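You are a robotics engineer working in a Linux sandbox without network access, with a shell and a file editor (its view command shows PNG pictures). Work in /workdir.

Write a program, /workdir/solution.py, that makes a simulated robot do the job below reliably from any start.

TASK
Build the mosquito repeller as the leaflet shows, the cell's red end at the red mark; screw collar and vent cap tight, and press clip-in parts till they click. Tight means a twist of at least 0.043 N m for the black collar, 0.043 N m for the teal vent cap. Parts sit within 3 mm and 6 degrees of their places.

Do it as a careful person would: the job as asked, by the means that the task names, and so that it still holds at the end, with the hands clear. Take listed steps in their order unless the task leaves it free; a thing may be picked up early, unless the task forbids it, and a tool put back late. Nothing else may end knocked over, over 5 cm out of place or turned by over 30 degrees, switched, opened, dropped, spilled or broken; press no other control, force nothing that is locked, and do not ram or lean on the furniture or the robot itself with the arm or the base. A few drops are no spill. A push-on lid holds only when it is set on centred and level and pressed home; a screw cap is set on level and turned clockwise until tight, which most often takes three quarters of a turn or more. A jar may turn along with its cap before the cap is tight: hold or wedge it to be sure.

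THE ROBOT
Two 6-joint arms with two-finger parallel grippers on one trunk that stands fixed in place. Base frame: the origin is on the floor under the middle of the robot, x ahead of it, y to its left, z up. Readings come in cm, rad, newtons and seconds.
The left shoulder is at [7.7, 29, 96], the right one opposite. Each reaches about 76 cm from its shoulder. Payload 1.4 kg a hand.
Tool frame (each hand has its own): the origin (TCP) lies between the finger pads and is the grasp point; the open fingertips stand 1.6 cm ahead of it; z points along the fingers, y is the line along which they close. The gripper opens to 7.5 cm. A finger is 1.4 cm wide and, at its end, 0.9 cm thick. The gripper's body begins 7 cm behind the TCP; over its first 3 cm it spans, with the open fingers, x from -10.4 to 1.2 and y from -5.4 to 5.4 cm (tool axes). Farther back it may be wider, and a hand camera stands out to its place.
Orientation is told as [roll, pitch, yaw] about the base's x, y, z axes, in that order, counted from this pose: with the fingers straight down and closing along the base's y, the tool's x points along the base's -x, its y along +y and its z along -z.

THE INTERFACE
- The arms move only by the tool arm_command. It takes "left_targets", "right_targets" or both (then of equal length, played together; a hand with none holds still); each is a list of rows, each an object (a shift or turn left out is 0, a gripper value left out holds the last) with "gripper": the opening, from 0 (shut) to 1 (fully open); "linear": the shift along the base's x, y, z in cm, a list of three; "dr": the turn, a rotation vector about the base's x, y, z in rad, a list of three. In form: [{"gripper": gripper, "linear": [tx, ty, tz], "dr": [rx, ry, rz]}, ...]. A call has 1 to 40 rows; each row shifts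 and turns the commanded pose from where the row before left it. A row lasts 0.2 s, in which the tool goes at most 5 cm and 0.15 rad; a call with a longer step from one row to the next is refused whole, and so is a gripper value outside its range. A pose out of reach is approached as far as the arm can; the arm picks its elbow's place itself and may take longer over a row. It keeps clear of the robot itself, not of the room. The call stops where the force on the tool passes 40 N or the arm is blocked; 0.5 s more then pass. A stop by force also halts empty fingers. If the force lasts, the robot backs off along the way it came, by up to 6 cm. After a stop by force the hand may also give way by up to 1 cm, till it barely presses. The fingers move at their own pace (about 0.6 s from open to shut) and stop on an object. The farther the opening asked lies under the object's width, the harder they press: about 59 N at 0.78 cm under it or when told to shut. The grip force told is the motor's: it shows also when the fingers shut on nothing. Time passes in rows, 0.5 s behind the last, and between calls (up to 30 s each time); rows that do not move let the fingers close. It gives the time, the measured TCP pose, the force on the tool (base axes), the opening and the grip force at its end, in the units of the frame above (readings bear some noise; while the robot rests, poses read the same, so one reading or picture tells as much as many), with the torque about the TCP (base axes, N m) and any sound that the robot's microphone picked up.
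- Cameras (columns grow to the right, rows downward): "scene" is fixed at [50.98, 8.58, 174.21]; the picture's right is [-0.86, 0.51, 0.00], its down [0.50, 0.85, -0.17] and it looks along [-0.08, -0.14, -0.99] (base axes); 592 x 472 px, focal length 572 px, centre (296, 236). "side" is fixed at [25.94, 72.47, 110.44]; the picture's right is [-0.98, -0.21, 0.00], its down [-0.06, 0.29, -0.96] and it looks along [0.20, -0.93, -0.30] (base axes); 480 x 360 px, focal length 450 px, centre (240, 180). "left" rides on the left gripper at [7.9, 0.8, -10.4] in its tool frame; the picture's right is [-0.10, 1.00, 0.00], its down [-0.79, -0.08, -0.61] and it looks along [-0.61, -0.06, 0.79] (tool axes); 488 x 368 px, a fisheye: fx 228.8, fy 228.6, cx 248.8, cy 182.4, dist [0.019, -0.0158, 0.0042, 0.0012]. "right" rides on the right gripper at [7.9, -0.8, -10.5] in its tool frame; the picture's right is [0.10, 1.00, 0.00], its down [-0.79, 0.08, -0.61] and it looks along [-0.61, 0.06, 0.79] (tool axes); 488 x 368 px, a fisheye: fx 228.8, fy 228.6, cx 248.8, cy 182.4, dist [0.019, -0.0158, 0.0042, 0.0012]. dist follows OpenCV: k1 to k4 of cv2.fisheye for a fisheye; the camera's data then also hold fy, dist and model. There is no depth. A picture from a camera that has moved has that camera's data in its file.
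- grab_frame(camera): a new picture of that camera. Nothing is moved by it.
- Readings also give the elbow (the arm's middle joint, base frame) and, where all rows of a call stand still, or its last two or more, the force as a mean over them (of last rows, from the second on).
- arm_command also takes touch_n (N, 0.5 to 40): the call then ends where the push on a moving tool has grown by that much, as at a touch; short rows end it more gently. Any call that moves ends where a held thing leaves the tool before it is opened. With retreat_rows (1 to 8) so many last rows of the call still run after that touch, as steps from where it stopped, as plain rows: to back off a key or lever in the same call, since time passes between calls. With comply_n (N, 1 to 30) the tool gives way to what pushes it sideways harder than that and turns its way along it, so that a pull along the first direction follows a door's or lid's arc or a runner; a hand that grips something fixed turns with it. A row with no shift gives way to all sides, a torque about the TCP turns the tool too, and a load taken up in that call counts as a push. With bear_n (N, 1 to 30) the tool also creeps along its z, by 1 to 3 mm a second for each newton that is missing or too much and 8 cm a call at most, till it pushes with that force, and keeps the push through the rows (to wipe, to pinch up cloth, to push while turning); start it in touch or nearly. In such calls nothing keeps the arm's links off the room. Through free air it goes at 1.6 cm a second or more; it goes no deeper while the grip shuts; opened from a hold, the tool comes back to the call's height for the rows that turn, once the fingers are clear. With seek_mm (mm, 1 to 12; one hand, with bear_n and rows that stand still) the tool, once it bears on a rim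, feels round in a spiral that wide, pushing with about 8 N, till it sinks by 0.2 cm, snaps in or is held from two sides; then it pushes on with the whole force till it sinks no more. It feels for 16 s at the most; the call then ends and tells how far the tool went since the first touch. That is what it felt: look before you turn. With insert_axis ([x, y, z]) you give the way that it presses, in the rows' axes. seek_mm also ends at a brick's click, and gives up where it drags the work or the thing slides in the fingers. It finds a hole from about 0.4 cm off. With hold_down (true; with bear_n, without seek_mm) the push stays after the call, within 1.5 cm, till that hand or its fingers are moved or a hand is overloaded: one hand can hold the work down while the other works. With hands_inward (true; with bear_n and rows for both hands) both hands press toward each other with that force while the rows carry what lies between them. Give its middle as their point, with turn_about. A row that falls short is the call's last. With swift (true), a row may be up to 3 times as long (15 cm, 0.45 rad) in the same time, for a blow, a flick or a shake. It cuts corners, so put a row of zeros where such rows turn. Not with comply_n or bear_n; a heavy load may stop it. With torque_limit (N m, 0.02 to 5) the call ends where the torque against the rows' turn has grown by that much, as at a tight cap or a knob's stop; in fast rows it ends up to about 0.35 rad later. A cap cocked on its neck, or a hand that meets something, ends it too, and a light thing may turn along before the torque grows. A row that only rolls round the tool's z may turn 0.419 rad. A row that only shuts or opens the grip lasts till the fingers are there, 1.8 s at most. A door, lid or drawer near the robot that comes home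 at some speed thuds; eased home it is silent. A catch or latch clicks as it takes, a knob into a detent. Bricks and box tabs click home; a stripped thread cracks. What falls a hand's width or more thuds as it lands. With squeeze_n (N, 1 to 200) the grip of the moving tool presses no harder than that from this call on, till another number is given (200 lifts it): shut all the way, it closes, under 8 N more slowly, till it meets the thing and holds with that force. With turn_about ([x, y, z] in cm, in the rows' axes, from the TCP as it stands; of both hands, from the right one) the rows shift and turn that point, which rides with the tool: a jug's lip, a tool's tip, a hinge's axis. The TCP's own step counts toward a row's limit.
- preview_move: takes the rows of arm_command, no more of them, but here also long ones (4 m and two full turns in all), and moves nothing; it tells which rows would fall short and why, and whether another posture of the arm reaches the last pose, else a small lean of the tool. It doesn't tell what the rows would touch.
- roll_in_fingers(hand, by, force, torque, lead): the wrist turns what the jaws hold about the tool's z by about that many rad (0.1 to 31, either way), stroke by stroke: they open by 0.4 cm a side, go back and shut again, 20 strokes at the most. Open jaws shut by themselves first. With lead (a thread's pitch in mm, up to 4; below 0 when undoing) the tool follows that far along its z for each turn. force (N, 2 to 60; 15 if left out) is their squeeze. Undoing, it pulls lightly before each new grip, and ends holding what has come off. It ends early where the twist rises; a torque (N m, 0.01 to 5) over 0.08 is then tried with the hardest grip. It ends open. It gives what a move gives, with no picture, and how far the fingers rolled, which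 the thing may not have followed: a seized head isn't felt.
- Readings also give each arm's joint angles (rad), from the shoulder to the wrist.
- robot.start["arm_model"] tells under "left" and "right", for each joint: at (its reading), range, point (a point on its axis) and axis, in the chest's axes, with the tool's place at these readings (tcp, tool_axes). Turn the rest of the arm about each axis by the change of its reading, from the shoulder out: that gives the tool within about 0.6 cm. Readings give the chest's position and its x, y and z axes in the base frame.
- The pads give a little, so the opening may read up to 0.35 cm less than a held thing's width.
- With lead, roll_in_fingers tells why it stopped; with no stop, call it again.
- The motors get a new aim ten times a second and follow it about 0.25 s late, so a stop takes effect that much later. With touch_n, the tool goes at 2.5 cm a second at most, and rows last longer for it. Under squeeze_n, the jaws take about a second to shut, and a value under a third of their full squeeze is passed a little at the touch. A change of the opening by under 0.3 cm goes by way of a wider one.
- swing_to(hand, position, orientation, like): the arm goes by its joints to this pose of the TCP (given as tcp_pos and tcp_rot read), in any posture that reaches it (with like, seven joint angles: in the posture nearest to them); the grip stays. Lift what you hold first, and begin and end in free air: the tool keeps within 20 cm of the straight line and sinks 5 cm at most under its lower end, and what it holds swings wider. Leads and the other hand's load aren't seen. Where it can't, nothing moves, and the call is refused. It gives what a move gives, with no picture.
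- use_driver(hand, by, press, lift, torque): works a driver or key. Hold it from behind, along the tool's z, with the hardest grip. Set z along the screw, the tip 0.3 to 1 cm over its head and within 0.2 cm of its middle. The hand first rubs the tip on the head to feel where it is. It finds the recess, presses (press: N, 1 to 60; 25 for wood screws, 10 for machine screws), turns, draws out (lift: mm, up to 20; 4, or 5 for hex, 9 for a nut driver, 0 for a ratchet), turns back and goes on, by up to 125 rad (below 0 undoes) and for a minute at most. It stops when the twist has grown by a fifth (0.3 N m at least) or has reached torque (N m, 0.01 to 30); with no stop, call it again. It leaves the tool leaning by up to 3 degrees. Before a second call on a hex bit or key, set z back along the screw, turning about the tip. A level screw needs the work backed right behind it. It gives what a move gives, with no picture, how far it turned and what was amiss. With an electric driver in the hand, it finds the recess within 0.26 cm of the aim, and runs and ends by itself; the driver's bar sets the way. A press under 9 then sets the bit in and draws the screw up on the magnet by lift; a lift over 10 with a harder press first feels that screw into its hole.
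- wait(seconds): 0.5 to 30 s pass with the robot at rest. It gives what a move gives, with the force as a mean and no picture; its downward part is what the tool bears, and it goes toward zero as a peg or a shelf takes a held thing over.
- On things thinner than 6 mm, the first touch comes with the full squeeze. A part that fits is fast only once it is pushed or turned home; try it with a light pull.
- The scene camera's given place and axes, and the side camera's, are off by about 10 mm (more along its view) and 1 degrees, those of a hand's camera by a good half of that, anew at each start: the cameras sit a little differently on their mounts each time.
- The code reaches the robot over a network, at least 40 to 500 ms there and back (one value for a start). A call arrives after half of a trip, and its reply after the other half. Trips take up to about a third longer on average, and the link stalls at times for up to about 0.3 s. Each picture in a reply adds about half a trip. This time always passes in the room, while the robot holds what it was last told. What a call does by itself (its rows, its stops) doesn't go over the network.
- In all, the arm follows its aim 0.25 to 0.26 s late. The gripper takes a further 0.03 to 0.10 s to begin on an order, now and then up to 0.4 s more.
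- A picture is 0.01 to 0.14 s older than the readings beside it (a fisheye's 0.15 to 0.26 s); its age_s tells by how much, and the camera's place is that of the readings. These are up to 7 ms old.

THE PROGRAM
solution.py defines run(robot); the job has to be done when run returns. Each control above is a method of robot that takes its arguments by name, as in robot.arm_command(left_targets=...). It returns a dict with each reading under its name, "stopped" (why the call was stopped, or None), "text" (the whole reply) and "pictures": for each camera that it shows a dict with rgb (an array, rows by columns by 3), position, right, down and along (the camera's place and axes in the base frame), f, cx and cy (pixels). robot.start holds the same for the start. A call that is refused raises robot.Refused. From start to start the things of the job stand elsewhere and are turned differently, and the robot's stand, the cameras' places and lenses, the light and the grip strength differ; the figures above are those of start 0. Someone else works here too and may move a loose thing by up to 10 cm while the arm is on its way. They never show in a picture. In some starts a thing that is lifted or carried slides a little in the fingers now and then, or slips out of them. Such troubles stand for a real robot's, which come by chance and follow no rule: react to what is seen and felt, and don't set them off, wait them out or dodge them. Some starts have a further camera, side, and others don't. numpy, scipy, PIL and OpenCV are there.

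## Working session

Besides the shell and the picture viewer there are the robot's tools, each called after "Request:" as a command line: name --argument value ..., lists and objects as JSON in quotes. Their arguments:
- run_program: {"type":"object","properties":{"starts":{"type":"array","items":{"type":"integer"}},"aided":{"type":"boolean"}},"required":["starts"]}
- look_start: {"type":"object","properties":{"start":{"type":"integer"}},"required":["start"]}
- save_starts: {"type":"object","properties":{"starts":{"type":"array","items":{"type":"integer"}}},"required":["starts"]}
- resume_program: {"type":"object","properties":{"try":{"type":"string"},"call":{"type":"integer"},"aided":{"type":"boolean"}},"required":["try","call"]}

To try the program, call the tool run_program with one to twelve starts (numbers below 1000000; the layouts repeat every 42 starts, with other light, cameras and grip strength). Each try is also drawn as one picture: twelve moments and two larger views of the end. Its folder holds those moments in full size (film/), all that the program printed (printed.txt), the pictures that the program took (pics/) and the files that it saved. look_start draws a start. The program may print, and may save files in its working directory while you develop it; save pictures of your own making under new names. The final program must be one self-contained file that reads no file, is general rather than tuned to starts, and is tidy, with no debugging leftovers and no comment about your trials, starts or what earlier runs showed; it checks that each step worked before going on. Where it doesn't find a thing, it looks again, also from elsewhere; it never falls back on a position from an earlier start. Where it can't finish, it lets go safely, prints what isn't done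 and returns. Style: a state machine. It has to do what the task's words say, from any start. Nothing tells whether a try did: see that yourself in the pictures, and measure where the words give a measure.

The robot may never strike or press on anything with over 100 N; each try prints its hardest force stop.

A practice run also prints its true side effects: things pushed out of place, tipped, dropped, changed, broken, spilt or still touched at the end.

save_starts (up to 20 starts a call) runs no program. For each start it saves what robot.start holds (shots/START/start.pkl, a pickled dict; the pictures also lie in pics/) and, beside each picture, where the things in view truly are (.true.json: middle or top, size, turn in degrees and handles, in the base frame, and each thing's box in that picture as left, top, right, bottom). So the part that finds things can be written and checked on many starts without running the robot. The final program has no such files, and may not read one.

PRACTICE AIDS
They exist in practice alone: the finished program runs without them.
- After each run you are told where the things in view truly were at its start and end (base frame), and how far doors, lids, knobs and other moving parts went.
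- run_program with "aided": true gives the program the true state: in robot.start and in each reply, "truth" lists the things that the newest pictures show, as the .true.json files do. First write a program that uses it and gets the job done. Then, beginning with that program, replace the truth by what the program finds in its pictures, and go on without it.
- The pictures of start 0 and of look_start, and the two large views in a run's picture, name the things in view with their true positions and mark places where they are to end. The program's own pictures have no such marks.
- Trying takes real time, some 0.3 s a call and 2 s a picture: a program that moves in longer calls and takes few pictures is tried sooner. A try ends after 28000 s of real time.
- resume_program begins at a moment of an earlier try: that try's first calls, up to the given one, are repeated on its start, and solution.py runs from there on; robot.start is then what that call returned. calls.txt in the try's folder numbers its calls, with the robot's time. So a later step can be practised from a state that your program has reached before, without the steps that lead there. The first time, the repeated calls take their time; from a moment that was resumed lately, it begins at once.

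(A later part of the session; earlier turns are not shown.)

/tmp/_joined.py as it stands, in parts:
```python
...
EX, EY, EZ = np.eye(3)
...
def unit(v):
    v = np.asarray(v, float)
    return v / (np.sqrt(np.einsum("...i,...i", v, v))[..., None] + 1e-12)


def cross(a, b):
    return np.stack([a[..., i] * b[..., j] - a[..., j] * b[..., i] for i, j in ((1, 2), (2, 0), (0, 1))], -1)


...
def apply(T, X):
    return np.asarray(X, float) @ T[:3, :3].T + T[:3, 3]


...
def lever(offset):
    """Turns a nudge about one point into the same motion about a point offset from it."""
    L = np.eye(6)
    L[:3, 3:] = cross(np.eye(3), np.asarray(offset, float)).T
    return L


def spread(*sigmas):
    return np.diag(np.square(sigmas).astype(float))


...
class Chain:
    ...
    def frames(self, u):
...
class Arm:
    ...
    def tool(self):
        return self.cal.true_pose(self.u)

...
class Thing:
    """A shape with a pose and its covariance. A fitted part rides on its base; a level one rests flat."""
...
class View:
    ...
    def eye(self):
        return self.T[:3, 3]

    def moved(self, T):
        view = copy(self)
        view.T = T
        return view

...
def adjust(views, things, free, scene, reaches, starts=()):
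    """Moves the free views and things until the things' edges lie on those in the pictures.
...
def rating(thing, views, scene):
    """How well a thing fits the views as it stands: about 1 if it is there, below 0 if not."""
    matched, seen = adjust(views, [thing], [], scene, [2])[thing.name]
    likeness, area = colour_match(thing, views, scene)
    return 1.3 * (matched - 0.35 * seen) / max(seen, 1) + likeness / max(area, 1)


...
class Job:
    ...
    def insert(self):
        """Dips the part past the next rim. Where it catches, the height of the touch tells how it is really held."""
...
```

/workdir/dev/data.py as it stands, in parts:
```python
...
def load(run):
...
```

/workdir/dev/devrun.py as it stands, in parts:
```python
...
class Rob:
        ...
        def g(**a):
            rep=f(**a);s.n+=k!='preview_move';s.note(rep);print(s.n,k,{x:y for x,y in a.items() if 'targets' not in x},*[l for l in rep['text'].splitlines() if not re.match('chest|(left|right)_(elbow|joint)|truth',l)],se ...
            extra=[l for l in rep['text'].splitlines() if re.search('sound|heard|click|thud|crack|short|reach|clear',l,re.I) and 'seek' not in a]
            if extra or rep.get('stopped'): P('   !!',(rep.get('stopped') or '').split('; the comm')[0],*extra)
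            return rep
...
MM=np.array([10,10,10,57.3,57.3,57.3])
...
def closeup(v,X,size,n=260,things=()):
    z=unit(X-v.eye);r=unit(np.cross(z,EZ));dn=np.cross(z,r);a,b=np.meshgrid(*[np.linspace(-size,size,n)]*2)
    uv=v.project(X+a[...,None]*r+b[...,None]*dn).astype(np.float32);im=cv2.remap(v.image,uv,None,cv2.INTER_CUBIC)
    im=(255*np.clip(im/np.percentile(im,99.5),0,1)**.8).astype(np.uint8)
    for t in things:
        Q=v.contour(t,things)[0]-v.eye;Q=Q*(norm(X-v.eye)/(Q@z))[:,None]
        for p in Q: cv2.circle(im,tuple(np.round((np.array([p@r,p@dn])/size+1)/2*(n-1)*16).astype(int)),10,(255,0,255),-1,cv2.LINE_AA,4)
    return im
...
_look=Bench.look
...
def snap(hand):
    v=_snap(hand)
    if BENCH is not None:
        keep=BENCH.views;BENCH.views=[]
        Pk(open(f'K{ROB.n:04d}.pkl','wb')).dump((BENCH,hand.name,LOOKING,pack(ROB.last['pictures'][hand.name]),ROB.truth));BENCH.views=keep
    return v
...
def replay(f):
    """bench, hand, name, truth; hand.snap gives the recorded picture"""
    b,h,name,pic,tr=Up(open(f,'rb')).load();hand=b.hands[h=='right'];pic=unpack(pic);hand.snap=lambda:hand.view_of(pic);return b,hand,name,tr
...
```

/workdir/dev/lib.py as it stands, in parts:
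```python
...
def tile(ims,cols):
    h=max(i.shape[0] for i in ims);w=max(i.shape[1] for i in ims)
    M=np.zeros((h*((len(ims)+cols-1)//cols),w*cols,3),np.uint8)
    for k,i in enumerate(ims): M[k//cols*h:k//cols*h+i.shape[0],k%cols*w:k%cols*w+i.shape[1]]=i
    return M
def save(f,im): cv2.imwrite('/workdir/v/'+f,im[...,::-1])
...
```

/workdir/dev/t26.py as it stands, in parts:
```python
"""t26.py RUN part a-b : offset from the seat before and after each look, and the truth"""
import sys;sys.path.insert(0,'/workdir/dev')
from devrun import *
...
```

Request:
run_program --starts '[0,7,12,13,16,21]'

```text
start 0: the program ran to its end; ended at 274 s after 140 calls; force stops 0; side effects: none; picture: runs/024_start0/film.png
truly, at the start (base frame, cm): weighted heater foot middle [46.6, 21.5, 76.6], turned -18.0 degrees; green heater cell middle [54.8, -18.5, 77.1], turned -90.0 degrees; amber refill middle [57.7, -5.1, 79.1], turned 25.0 degrees; beige wick middle [56.0, -12.0, 79.4], turned -90.0 degrees; teal cell cover middle [56.8, -28.3, 75.9], turned -107.0 degrees; white wick holder middle [50.1, 10.6, 75.7], turned 132.0 degrees; black collar middle [46.4, -18.6, 77.5], turned 67.0 degrees; white heater shell middle [56.0, 2.3, 80.1], turned -90.0 degrees; brown heating ring middle [48.8, -5.7, 77.1], turned -90.0 degrees; teal vent cap middle [41.1, -1.4, 77.6], turned 28.0 degrees; orange button cap middle [59.0, 14.4, 75.8], turned 92.0 degrees; green lamp lens middle [42.9, -28.1, 75.8], turned -176.0 degrees; grey parts pad middle [48.8, -7.5, 75.7], turned -90.0 degrees; mosquito repeller leaflet middle [71.5, 2.0, 88.3], turned -90.0 degrees
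truly, at the end (base frame, cm): weighted heater foot middle [46.6, 21.5, 76.6], turned -18.0 degrees; green heater cell middle [54.8, -18.5, 77.1], turned -90.0 degrees; amber refill middle [57.7, -5.1, 79.1], turned 25.0 degrees; beige wick middle [56.0, -12.0, 79.4], turned -90.0 degrees; teal cell cover middle [56.8, -28.3, 75.9], turned -107.0 degrees; white wick holder middle [50.1, 10.6, 75.7], turned 132.0 degrees; black collar middle [46.4, -18.6, 77.5], turned 67.0 degrees; white heater shell middle [56.0, 2.3, 80.1], turned -90.0 degrees; brown heating ring middle [48.8, -5.7, 77.1], turned -90.0 degrees; teal vent cap middle [41.1, -1.4, 77.6], turned 28.0 degrees; orange button cap middle [59.0, 14.4, 75.8], turned 92.0 degrees; green lamp lens middle [42.9, -28.1, 75.8], turned -176.0 degrees; mosquito repeller leaflet middle [71.5, 2.0, 88.3], turned -90.0 degrees

start 7: the program ran to its end; ended at 230 s after 140 calls; force stops 0; side effects: none; picture: runs/024_start7/film.png
truly, at the start (base frame, cm): weighted heater foot middle [40.6, 17.2, 76.6], turned -179.0 degrees; green heater cell middle [49.8, -23.5, 77.1], turned -90.0 degrees; amber refill middle [43.9, -3.1, 79.1], turned -65.0 degrees; beige wick middle [51.0, -17.0, 79.4], turned -90.0 degrees; teal cell cover middle [31.3, -26.0, 76.6], turned -52.0 degrees; white wick holder middle [35.2, 3.0, 75.7], turned 39.0 degrees; black collar middle [45.7, -33.1, 76.1], turned -179.0 degrees; white heater shell middle [36.8, -9.6, 80.1], turned -161.0 degrees; brown heating ring middle [51.6, 4.1, 76.1], turned 163.0 degrees; teal vent cap middle [44.7, -9.0, 77.6], turned 1.0 degrees; orange button cap middle [52.9, 18.6, 75.8], turned 32.0 degrees; green lamp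 lens middle [48.7, -27.7, 75.8], turned -26.0 degrees; grey parts pad middle [43.8, -12.5, 75.7], turned -90.0 degrees; mosquito repeller leaflet middle [66.5, -3.0, 88.3], turned -90.0 degrees
truly, at the end (base frame, cm): weighted heater foot middle [40.6, 17.2, 76.6], turned -179.0 degrees; green heater cell middle [49.8, -23.5, 77.1], turned -90.0 degrees; amber refill middle [43.9, -3.1, 79.1], turned -65.0 degrees; beige wick middle [51.0, -17.0, 79.4], turned -90.0 degrees; teal cell cover middle [31.3, -26.0, 76.6], turned -52.0 degrees; white wick holder middle [35.2, 3.0, 75.7], turned 39.0 degrees; black collar middle [45.7, -33.1, 76.1], turned -179.0 degrees; white heater shell middle [36.8, -9.6, 80.1], turned -161.0 degrees; brown heating ring middle [51.6, 4.1, 76.1], turned 163.0 degrees; teal vent cap middle [44.7, -9.0, 77.6], turned 1.0 degrees; orange button cap middle [52.9, 18.6, 75.8], turned 32.0 degrees; green lamp lens middle [48.7, -27.7, 75.8], turned -26.0 degrees; grey parts pad middle [43.8, -12.5, 75.7], turned -90.0 degrees; mosquito repeller leaflet middle [66.5, -3.0, 88.3], turned -90.0 degrees

start 12: the program ran to its end; ended at 249 s after 140 calls; force stops 0; side effects: none; picture: runs/024_start12/film.png
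truly, at the start (base frame, cm): weighted heater foot middle [40.7, 11.5, 76.6], turned -97.0 degrees; green heater cell middle [49.8, -28.5, 77.1], turned -90.0 degrees; amber refill middle [40.1, -11.5, 79.1], turned 13.0 degrees; beige wick middle [51.0, -22.0, 79.4], turned -90.0 degrees; teal cell cover middle [38.3, -28.5, 76.8], turned -90.0 degrees; white wick holder middle [34.6, -1.9, 75.7], turned -163.0 degrees; black collar middle [51.1, -35.4, 76.1], turned 52.0 degrees; white heater shell middle [51.0, -7.7, 80.1], turned -90.0 degrees; brown heating ring middle [52.7, -1.4, 76.1], turned 119.0 degrees; teal vent cap middle [41.5, -3.1, 77.6], turned -79.0 degrees; orange button cap middle [50.9, 7.6, 75.8], turned -106.0 degrees; green lamp lens middle [35.2, -34.5, 75.8], turned 101.0 degrees; grey parts pad middle [43.8, -17.5, 75.7], turned -90.0 degrees; mosquito repeller leaflet middle [66.5, -8.0, 88.3], turned -90.0 degrees
truly, at the end (base frame, cm): weighted heater foot middle [40.7, 11.5, 76.6], turned -97.0 degrees; green heater cell middle [49.8, -28.5, 77.1], turned -90.0 degrees; amber refill middle [40.1, -11.5, 79.1], turned 13.0 degrees; beige wick middle [51.0, -22.0, 79.4], turned -90.0 degrees; teal cell cover middle [38.3, -28.5, 76.8], turned -90.0 degrees; white wick holder middle [34.6, -1.9, 75.7], turned -163.0 degrees; black collar middle [51.1, -35.4, 76.1], turned 52.0 degrees; white heater shell middle [51.0, -7.7, 80.1], turned -90.0 degrees; brown heating ring middle [52.7, -1.4, 76.1], turned 119.0 degrees; teal vent cap middle [41.5, -3.1, 77.6], turned -79.0 degrees; orange button cap middle [50.9, 7.6, 75.8], turned -106.0 degrees; green lamp lens middle [35.2, -34.5, 75.8], turned 101.0 degrees

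start 13: the program ran to its end; ended at 246 s after 140 calls; force stops 0; side effects: none; picture: runs/024_start13/film.png
truly, at the start (base frame, cm): weighted heater foot middle [36.0, 21.3, 76.6], turned -91.0 degrees; green heater cell middle [49.8, -18.5, 77.1], turned -90.0 degrees; amber refill middle [46.7, 10.8, 76.5], turned 112.0 degrees; beige wick middle [51.0, -12.0, 79.4], turned -90.0 degrees; teal cell cover middle [36.6, -28.7, 75.9], turned -115.0 degrees; white wick holder middle [36.3, 2.3, 76.5], turned -90.0 degrees; black collar middle [50.6, -25.2, 76.1], turned -115.0 degrees; white heater shell middle [47.3, 19.0, 78.7], turned -54.0 degrees; brown heating ring middle [35.5, 10.0, 76.1], turned 1.0 degrees; teal vent cap middle [49.5, 0.0, 77.6], turned -80.0 degrees; orange button cap middle [36.3, -5.7, 76.6], turned -90.0 degrees; green lamp lens middle [31.8, -10.9, 75.8], turned 163.0 degrees; grey parts pad middle [43.8, -7.5, 75.7], turned -90.0 degrees; mosquito repeller leaflet middle [66.5, 2.0, 88.3], turned -90.0 degrees
truly, at the end (base frame, cm): weighted heater foot middle [36.0, 21.3, 76.6], turned -91.0 degrees; green heater cell middle [49.8, -18.5, 77.1], turned -90.0 degrees; amber refill middle [46.7, 10.8, 76.5], turned 112.0 degrees; beige wick middle [51.0, -12.0, 79.4], turned -90.0 degrees; teal cell cover middle [36.6, -28.7, 75.9], turned -115.0 degrees; white wick holder middle [36.3, 2.3, 76.5], turned -90.0 degrees; black collar middle [50.6, -25.2, 76.1], turned -115.0 degrees; white heater shell middle [47.3, 19.0, 78.7], turned -54.0 degrees; brown heating ring middle [35.5, 10.0, 76.1], turned 1.0 degrees; teal vent cap middle [49.5, 0.0, 77.6], turned -80.0 degrees; orange button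 cap middle [36.3, -5.7, 76.6], turned -90.0 degrees; green lamp lens middle [31.8, -10.9, 75.8], turned 163.0 degrees; grey parts pad middle [43.8, -7.5, 75.7], turned -90.0 degrees; mosquito repeller leaflet middle [66.5, 2.0, 88.3], turned -90.0 degrees

start 16: the program ran to its end; ended at 222 s after 140 calls; force stops 0; side effects: none; picture: runs/024_start16/film.png
truly, at the start (base frame, cm): weighted heater foot middle [43.4, 11.0, 76.6], turned -91.0 degrees; green heater cell middle [49.8, -28.5, 77.1], turned -90.0 degrees; amber refill middle [34.2, 5.3, 77.7], turned 131.0 degrees; beige wick middle [51.0, -22.0, 79.4], turned -90.0 degrees; teal cell cover middle [38.3, -28.5, 76.8], turned -90.0 degrees; white wick holder middle [53.4, 4.5, 75.7], turned 2.0 degrees; black collar middle [49.0, -37.3, 76.1], turned 178.0 degrees; white heater shell middle [52.0, -6.1, 80.1], turned 163.0 degrees; brown heating ring middle [43.8, -15.7, 77.1], turned -90.0 degrees; teal vent cap middle [36.7, -3.1, 77.6], turned -79.0 degrees; orange button cap middle [36.3, -15.7, 76.6], turned -90.0 degrees; green lamp lens middle [32.9, -37.9, 75.8], turned -32.0 degrees; grey parts pad middle [43.8, -17.5, 75.7], turned -90.0 degrees
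truly, at the end (base frame, cm): weighted heater foot middle [43.4, 11.0, 76.6], turned -91.0 degrees; green heater cell middle [49.8, -28.5, 77.1], turned -90.0 degrees; amber refill middle [34.2, 5.3, 77.7], turned 131.0 degrees; beige wick middle [51.0, -22.0, 79.4], turned -90.0 degrees; teal cell cover middle [38.3, -28.5, 76.8], turned -90.0 degrees; white wick holder middle [53.4, 4.5, 75.7], turned 2.0 degrees; black collar middle [49.0, -37.3, 76.1], turned 178.0 degrees; white heater shell middle [52.0, -6.1, 80.1], turned 163.0 degrees; brown heating ring middle [43.8, -15.7, 77.1], turned -90.0 degrees; teal vent cap middle [36.7, -3.1, 77.6], turned -79.0 degrees; orange button cap middle [36.3, -15.7, 76.6], turned -90.0 degrees; green lamp lens middle [32.9, -37.9, 75.8], turned -32.0 degrees; grey parts pad middle [43.8, -17.5, 75.7], turned -90.0 degrees

start 21: the program ran to its end; ended at 275 s after 140 calls; force stops 0; side effects: none; picture: runs/024_start21/film.png
truly, at the start (base frame, cm): weighted heater foot middle [39.0, 17.8, 76.6], turned 10.0 degrees; green heater cell middle [49.8, -18.5, 77.1], turned -90.0 degrees; amber refill middle [33.6, 1.3, 79.1], turned -142.0 degrees; beige wick middle [51.0, -12.0, 79.4], turned -90.0 degrees; teal cell cover middle [39.8, -29.1, 75.9], turned 119.0 degrees; white wick holder middle [38.6, 9.1, 75.7], turned 112.0 degrees; black collar middle [29.7, -17.4, 76.3], turned 87.0 degrees; white heater shell middle [52.0, 19.0, 78.7], turned -88.0 degrees; brown heating ring middle [42.7, 8.4, 76.1], turned 71.0 degrees; teal vent cap middle [43.8, -0.1, 77.6], turned 73.0 degrees; orange button cap middle [36.3, -5.7, 76.6], turned -90.0 degrees; green lamp lens middle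 [49.8, -23.2, 75.8], turned 32.0 degrees; grey parts pad middle [43.8, -7.5, 75.7], turned -90.0 degrees; mosquito repeller leaflet middle [66.5, 2.0, 88.3], turned -90.0 degrees
truly, at the end (base frame, cm): weighted heater foot middle [39.0, 17.8, 76.6], turned 10.0 degrees; green heater cell middle [49.8, -18.5, 77.1], turned -90.0 degrees; amber refill middle [33.6, 1.3, 79.1], turned -142.0 degrees; beige wick middle [51.0, -12.0, 79.4], turned -90.0 degrees; teal cell cover middle [39.8, -29.1, 75.9], turned 119.0 degrees; white wick holder middle [38.6, 9.1, 75.7], turned 112.0 degrees; black collar middle [29.7, -17.4, 76.3], turned 87.0 degrees; white heater shell middle [52.0, 19.0, 78.7], turned -88.0 degrees; brown heating ring middle [42.7, 8.4, 76.1], turned 71.0 degrees; teal vent cap middle [43.8, -0.1, 77.6], turned 73.0 degrees; orange button cap middle [36.3, -5.7, 76.6], turned -90.0 degrees; green lamp lens middle [49.8, -23.2, 75.8], turned 32.0 degrees; grey parts pad middle [43.8, -7.5, 75.7], turned -90.0 degrees; mosquito repeller leaflet middle [66.5, 2.0, 88.3], turned -90.0 degrees
```

```bash
cd /workdir; export OMP_NUM_THREADS=1; cat > dev/t27.py <<'EOF'
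from lib import *
def feats(ch,u):
    T,p,ax=ch.frames(u);return [np.cross(p[4]-p[k],-EZ)@ax[k]/30 for k in(1,2,3)]+[np.cross(T[:3,3]-p[3],-EZ)@ax[3]/30]
A=[];B={'B':[],'C':[]};creep=[];rel=[]
for i,f in enumerate(sorted(glob.glob('/workdir/runs/024*/rec.pkl'))):
    ch,rec=pickle.load(open(f,'rb'))
    for r in rec:
        if r[0]=='A':
            _,u0,aim,u1,u2,s,j=r;A.append((i,s,(aim-u1)*1000,(u1-u0)*1000,feats(ch,u1),u1))
            if j==1: creep.append((u2-u1)*s*1000)
            elif j%4==1: rel.append((u2-u1)*s*1000)
        elif r[0] in 'BC': B[r[0]].append((i,r[2]*1000,(r[3]-r[1])*1000,feats(ch,r[1])))
print('creep',np.mean(creep,0),np.std(creep,0),'relax',np.mean(rel,0),np.std(rel,0))
I,S,E,M,F,U=(np.array(c) for c in zip(*A))
for j in range(6):
    ok=M[:,j]*S[:,j]>1.5;s=S[ok,j];e=E[ok,j];g=F[ok][:,{0:0,1:0,2:1,3:3,4:0,5:0}[j]]
    for nm,X in(('const',np.c_[s,s*0+1]),('load',np.c_[s,s*0+1,s*np.abs(g),g]),('load+run',np.c_[s[:,None]*np.eye(6)[I[ok]],s*0+1,s*np.abs(g),g]),('+step',np.c_[s,s*0+1,s*np.abs(g),g,M[ok,j]])):
        c=np.linalg.lstsq(X,e,rcond=None)[0];print(j,nm,ok.sum(),c,'res %.2f'%np.std(e-X@c),'g %.2f..%.2f'%(g.min(),g.max()) if nm=='load' else '')
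for k,v in B.items():
    I,st,mv,F=(np.array(c) for c in zip(*v));s=np.sign(st);e=(mv-st)*s
    print(k,'bias',np.array([e[s[:,j]!=0,j].mean() for j in range(6)]),'sd',np.array([e[s[:,j]!=0,j].std() for j in range(6)]),'idle sd',np.array([mv[s[:,j]==0,j].std() for j in range(6)]))
    for j in(1,2):
        ok=s[:,j]!=0;X=np.c_[s[ok,j],np.ones(ok.sum()),s[ok,j]*np.abs(F[ok,j-1]),F[ok,j-1]];c=np.linalg.lstsq(X,(mv-st)[ok,j],rcond=None)[0];print('  ',j,c,np.std((mv-st)[ok,j]-X@c))
EOF
cd dev; python3 t27.py
```

```text
creep [-0.95 -0.18  0.57 -0.13 -0.7  -0.36] [0.94 1.09 0.8  1.3  1.23 1.  ] relax [-1.24 -0.66  0.14 -0.29 -0.94 -0.48] [0.95 0.73 0.96 1.35 0.73 0.83]
0 const 335 [ 6.37 -0.12] res 2.24 
0 load 335 [ 6.54 -0.26 -0.15  0.13] res 2.24 g 0.61..1.56
0 load+run 335 [ 6.14  5.27  7.06  7.28  7.08  7.23  0.12 -0.27 -0.16] res 2.12 
0 +step 335 [ 7.84 -0.55 -0.08  0.39 -0.13] res 2.15 
1 const 328 [20.15 -2.97] res 4.82 
1 load 328 [ 2.74 -2.58 15.46 -0.44] res 2.99 g 0.61..1.56
1 load+run 328 [ 2.35  2.85  1.92  3.13  2.79  2.19 -2.52 15.64 -0.48] res 2.97 
1 +step 328 [11.18 -2.62 11.24 -0.36 -0.27] res 2.58 
2 const 305 [14.86 -3.08] res 4.21 
2 load 305 [10.43 -3.99  5.34  1.11] res 4.20 g 0.75..0.92
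2 load+run 305 [ 9.84  9.44 12.58 12.05 10.26 10.56 -2.65  4.93 -0.46] res 4.04 
2 +step 305 [15.5  -5.03  5.14  3.14 -0.48] res 3.35 
3 const 329 [11.75  0.32] res 3.53 
3 load 329 [10.55  0.29 10.47 -1.94] res 3.46 g -0.17..0.31
3 load+run 329 [11.66  9.68 12.42 10.89  9.14  9.51  0.25 10.78 -1.73] res 3.25 
3 +step 329 [14.66  0.04  8.97 -1.1  -0.34] res 2.95 
4 const 335 [10.95  0.01] res 2.54 
4 load 335 [10.17 -0.07  0.68  0.06] res 2.54 g 0.61..1.56
4 load+run 335 [ 8.17  9.28 10.59 11.09  9.53  9.86  0.05  1.06 -0.05] res 2.36 
4 +step 335 [12.29  0.09  0.53 -0.06 -0.18] res 2.38 
5 const 324 [10.8  -0.74] res 2.91 
5 load 324 [11.75 -1.09 -0.84  0.3 ] res 2.90 g 0.61..1.56
5 load+run 324 [13.42 12.26 10.77 12.87 12.93  9.25 -0.76 -0.96  0.05] res 2.50 
5 +step 324 [14.98 -1.39 -1.15  0.69 -0.25] res 2.61 
B bias [-1.19 -0.6  -1.23 -0.02 -0.91 -0.65] sd [1.85 3.74 2.78 2.6  1.85 1.83] idle sd [1.3  0.5  0.69 0.84 0.69 0.59]
   1 [ 12.38   0.18 -11.41   0.12] 2.597993492420479
   2 [-0.73  2.23 -0.41 -1.62] 2.6404270088674826
C bias [-1.34 -0.02 -1.41 -0.91 -1.57 -0.8 ] sd [1.93 3.88 3.78 2.78 1.98 2.34] idle sd [1.3  0.52 0.47 0.58 0.71 0.86]
   1 [ 13.23   0.5  -11.53  -0.72] 2.646526159662655
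   2 [-9.52 -9.83  9.79 13.31] 3.5165153726147227
```

```bash
cd /workdir; export OMP_NUM_THREADS=1; cat > dev/t28.py <<'EOF'
"""free-tilt in-hand fits"""
import sys;sys.path.insert(0,'/workdir/dev')
from devrun import *
import devrun as D
ims=[]
for run in sys.argv[2].split(','):
  o=[]
  for f in sorted(glob.glob(f'/workdir/runs/023_start{run}/K*.pkl')):
    k=int(f[-8:-4]);b,h,name,tr=replay(f)
    if not h.held or h.held.name!=sys.argv[1] or name!='foot' or tr[h.held.name]['tilt']>12: continue
    v=h.snap();own=v.moved(h.mount);T=h.taken;sh=h.held.shape
    ray=unit(apply(T,sh.middle)-own.eye);cov=spread(0.01,0.04,0.01,0.1,0.1,0.002)
    for d,s in((np.cross(ray,EY),0.08),(ray,0.02)): cov[:3,:3]+=s*s*np.outer(d,d)
    piv=lever(T[:3,3]-apply(T,[0,0,1.1]));t=Thing(h.held.name,T,piv@cov@piv.T)
    adjust([own],[t],[t],[],FINE);g=gap(t.T,T)*MM
    o.append(f"{k}:t{tr[h.held.name]['tilt']} ({g[3]:.0f},{g[4]:.0f}) r{rating(t,[own],[]):.1f}")
    if str(k) in sys.argv[3:]: ims+=[closeup(own,t.middle,1.6,240),closeup(own,t.middle,1.6,240,[t])]
  print(run,*o)
if ims: save('a.png',tile(ims,4))
EOF
python3 dev/t28.py lens 3,9,36,25,19 382 385 246 249 310 339; python3 dev/t28.py button 3,9,36,25,19
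```

```text
3 382:t0 (2,-6) r1.0 385:t9 (3,3) r0.9 389:t10 (-3,8) r0.9 394:t10 (1,3) r1.0 397:t10 (1,1) r1.0 400:t10 (-4,10) r0.8 406:t10 (3,4) r1.0 411:t9 (2,4) r1.0 416:t10 (-5,11) r0.8 422:t10 (-1,3) r0.9 425:t10 (0,5) r1.0 436:t10 (2,4) r0.9 441:t10 (-1,12) r0.8 447:t10 (1,1) r0.9 450:t10 (-3,10) r0.8 457:t10 (-1,3) r0.9 491:t1 (3,-7) r0.9 494:t1 (3,1) r0.7 499:t0 (4,-5) r0.9 506:t9 (4,2) r0.8 512:t10 (2,3) r1.0 628:t6 (-2,-7) r0.3 639:t7 (-2,3) r-0.2 642:t7 (-2,-4) r0.0 646:t5 (-3,-4) r0.2 652:t6 (-2,2) r0.4 658:t5 (-1,-0) r0.0
9 246:t1 (0,-6) r1.1 249:t8 (1,6) r1.0 257:t8 (-4,4) r1.0 262:t8 (-2,3) r1.0 271:t8 (-2,4) r1.0 274:t8 (-2,4) r1.0 279:t8 (-9,8) r0.9 287:t8 (-2,1) r1.0
36 307:t1 (2,-6) r1.0 310:t1 (4,3) r0.9 315:t0 (2,8) r0.7 321:t9 (-7,-3) r0.4 331:t9 (1,2) r1.0 334:t9 (2,3) r1.0 339:t8 (2,2) r0.8 345:t8 (0,-2) r0.9
25 435:t4 (-3,-3) r0.9 438:t9 (-2,4) r0.9 446:t9 (-2,4) r1.0 454:t9 (-3,4) r1.0 465:t9 (-2,4) r1.0 468:t9 (-2,3) r1.0 476:t9 (-1,4) r0.9 484:t9 (-2,6) r0.9 495:t9 (-0,1) r0.9
19 266:t1 (-1,-6) r1.0 269:t0 (-1,-6) r1.0 277:t0 (-2,-4) r0.8 280:t0 (-1,-5) r0.7
3 716:t0 (1,-6) r1.0 719:t1 (-8,-2) r0.9 726:t0 (-3,4) r0.7 734:t5 (-1,-0) r1.0 744:t6 (1,-0) r1.0 747:t6 (-0,-1) r0.8 755:t6 (-4,5) r1.0 762:t6 (0,-2) r0.9 785:t6 (5,-1) r1.2 788:t7 (5,-1) r1.1 792:t6 (2,-1) r1.1 798:t7 (2,1) r1.0
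9 472:t1 (0,-4) r1.1 475:t1 (1,-4) r1.1 482:t1 (0,-4) r1.1 489:t2 (1,-4) r1.1 492:t1 (-0,-4) r1.0 498:t1 (-1,-4) r1.0 503:t2 (-1,-5) r1.0
36 372:t1 (1,-4) r1.0 375:t0 (2,-4) r1.1 378:t1 (1,-5) r1.0 384:t0 (-0,-4) r1.1 387:t0 (1,-4) r1.0 391:t0 (-0,-5) r1.0 397:t0 (0,-5) r1.0
25 522:t1 (1,-6) r1.0 525:t2 (0,-3) r1.1 529:t2 (2,-4) r1.0 534:t2 (1,-4) r1.1 607:t6 (0,1) r1.1 610:t6 (0,1) r0.9 618:t6 (3,4) r0.7 624:t5 (-0,-0) r0.9 631:t6 (-1,-4) r0.7
19 308:t0 (1,-4) r0.8 311:t1 (-2,-6) r0.9 317:t0 (2,-6) r0.7 323:t1 (-2,-8) r0.7
```

View /workdir/v/a.png

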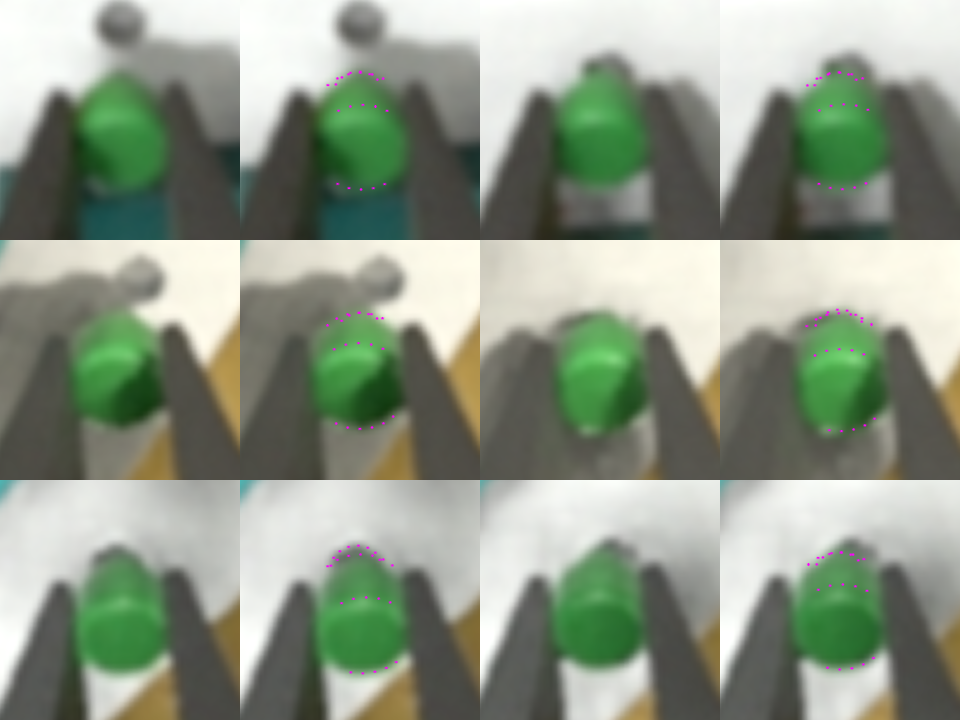

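```bash
cd /workdir; export OMP_NUM_THREADS=1; cat > dev/t29.py <<'EOF'
"""t29.py size name run:K ... : close-ups of a part with the model as fitted"""
import sys;sys.path.insert(0,'/workdir/dev')
from devrun import *
import devrun as D
ims=[]
for a in sys.argv[1:]:
    n,run,k,size=a.split(':');fs=glob.glob(f'/workdir/runs/{run if "_" in run else "023_start"+run}/K*.pkl');f=min(fs,key=lambda f:abs(int(f[-8:-4])-int(k)))
    b,h,name,tr=replay(f);v=D._look(b,h,name)
    t=Thing(n,h.tool@h.held.T) if h.held and h.held.name==n else b.things[n]
    v.free=h.snap().free
    im=closeup(v,t.middle,float(size),240);cv2.putText(im,f'{n} {f[-8:-4]} t{tr[n]["tilt"]}',(3,14),0,.5,(255,255,0),1)
    ims+=[im,closeup(v,t.middle,float(size),240,[t])]
save('a.png',tile(ims,4))
EOF
python3 dev/t29.py lens:3:345:1.5 lens:25:365:1.5 button:9:379:1.6 button:3:1097:1.6 cover:9:132:4 cover:9:172:4 cover:3:183:4 cover:9:196:4
```

```text
(no output)
```

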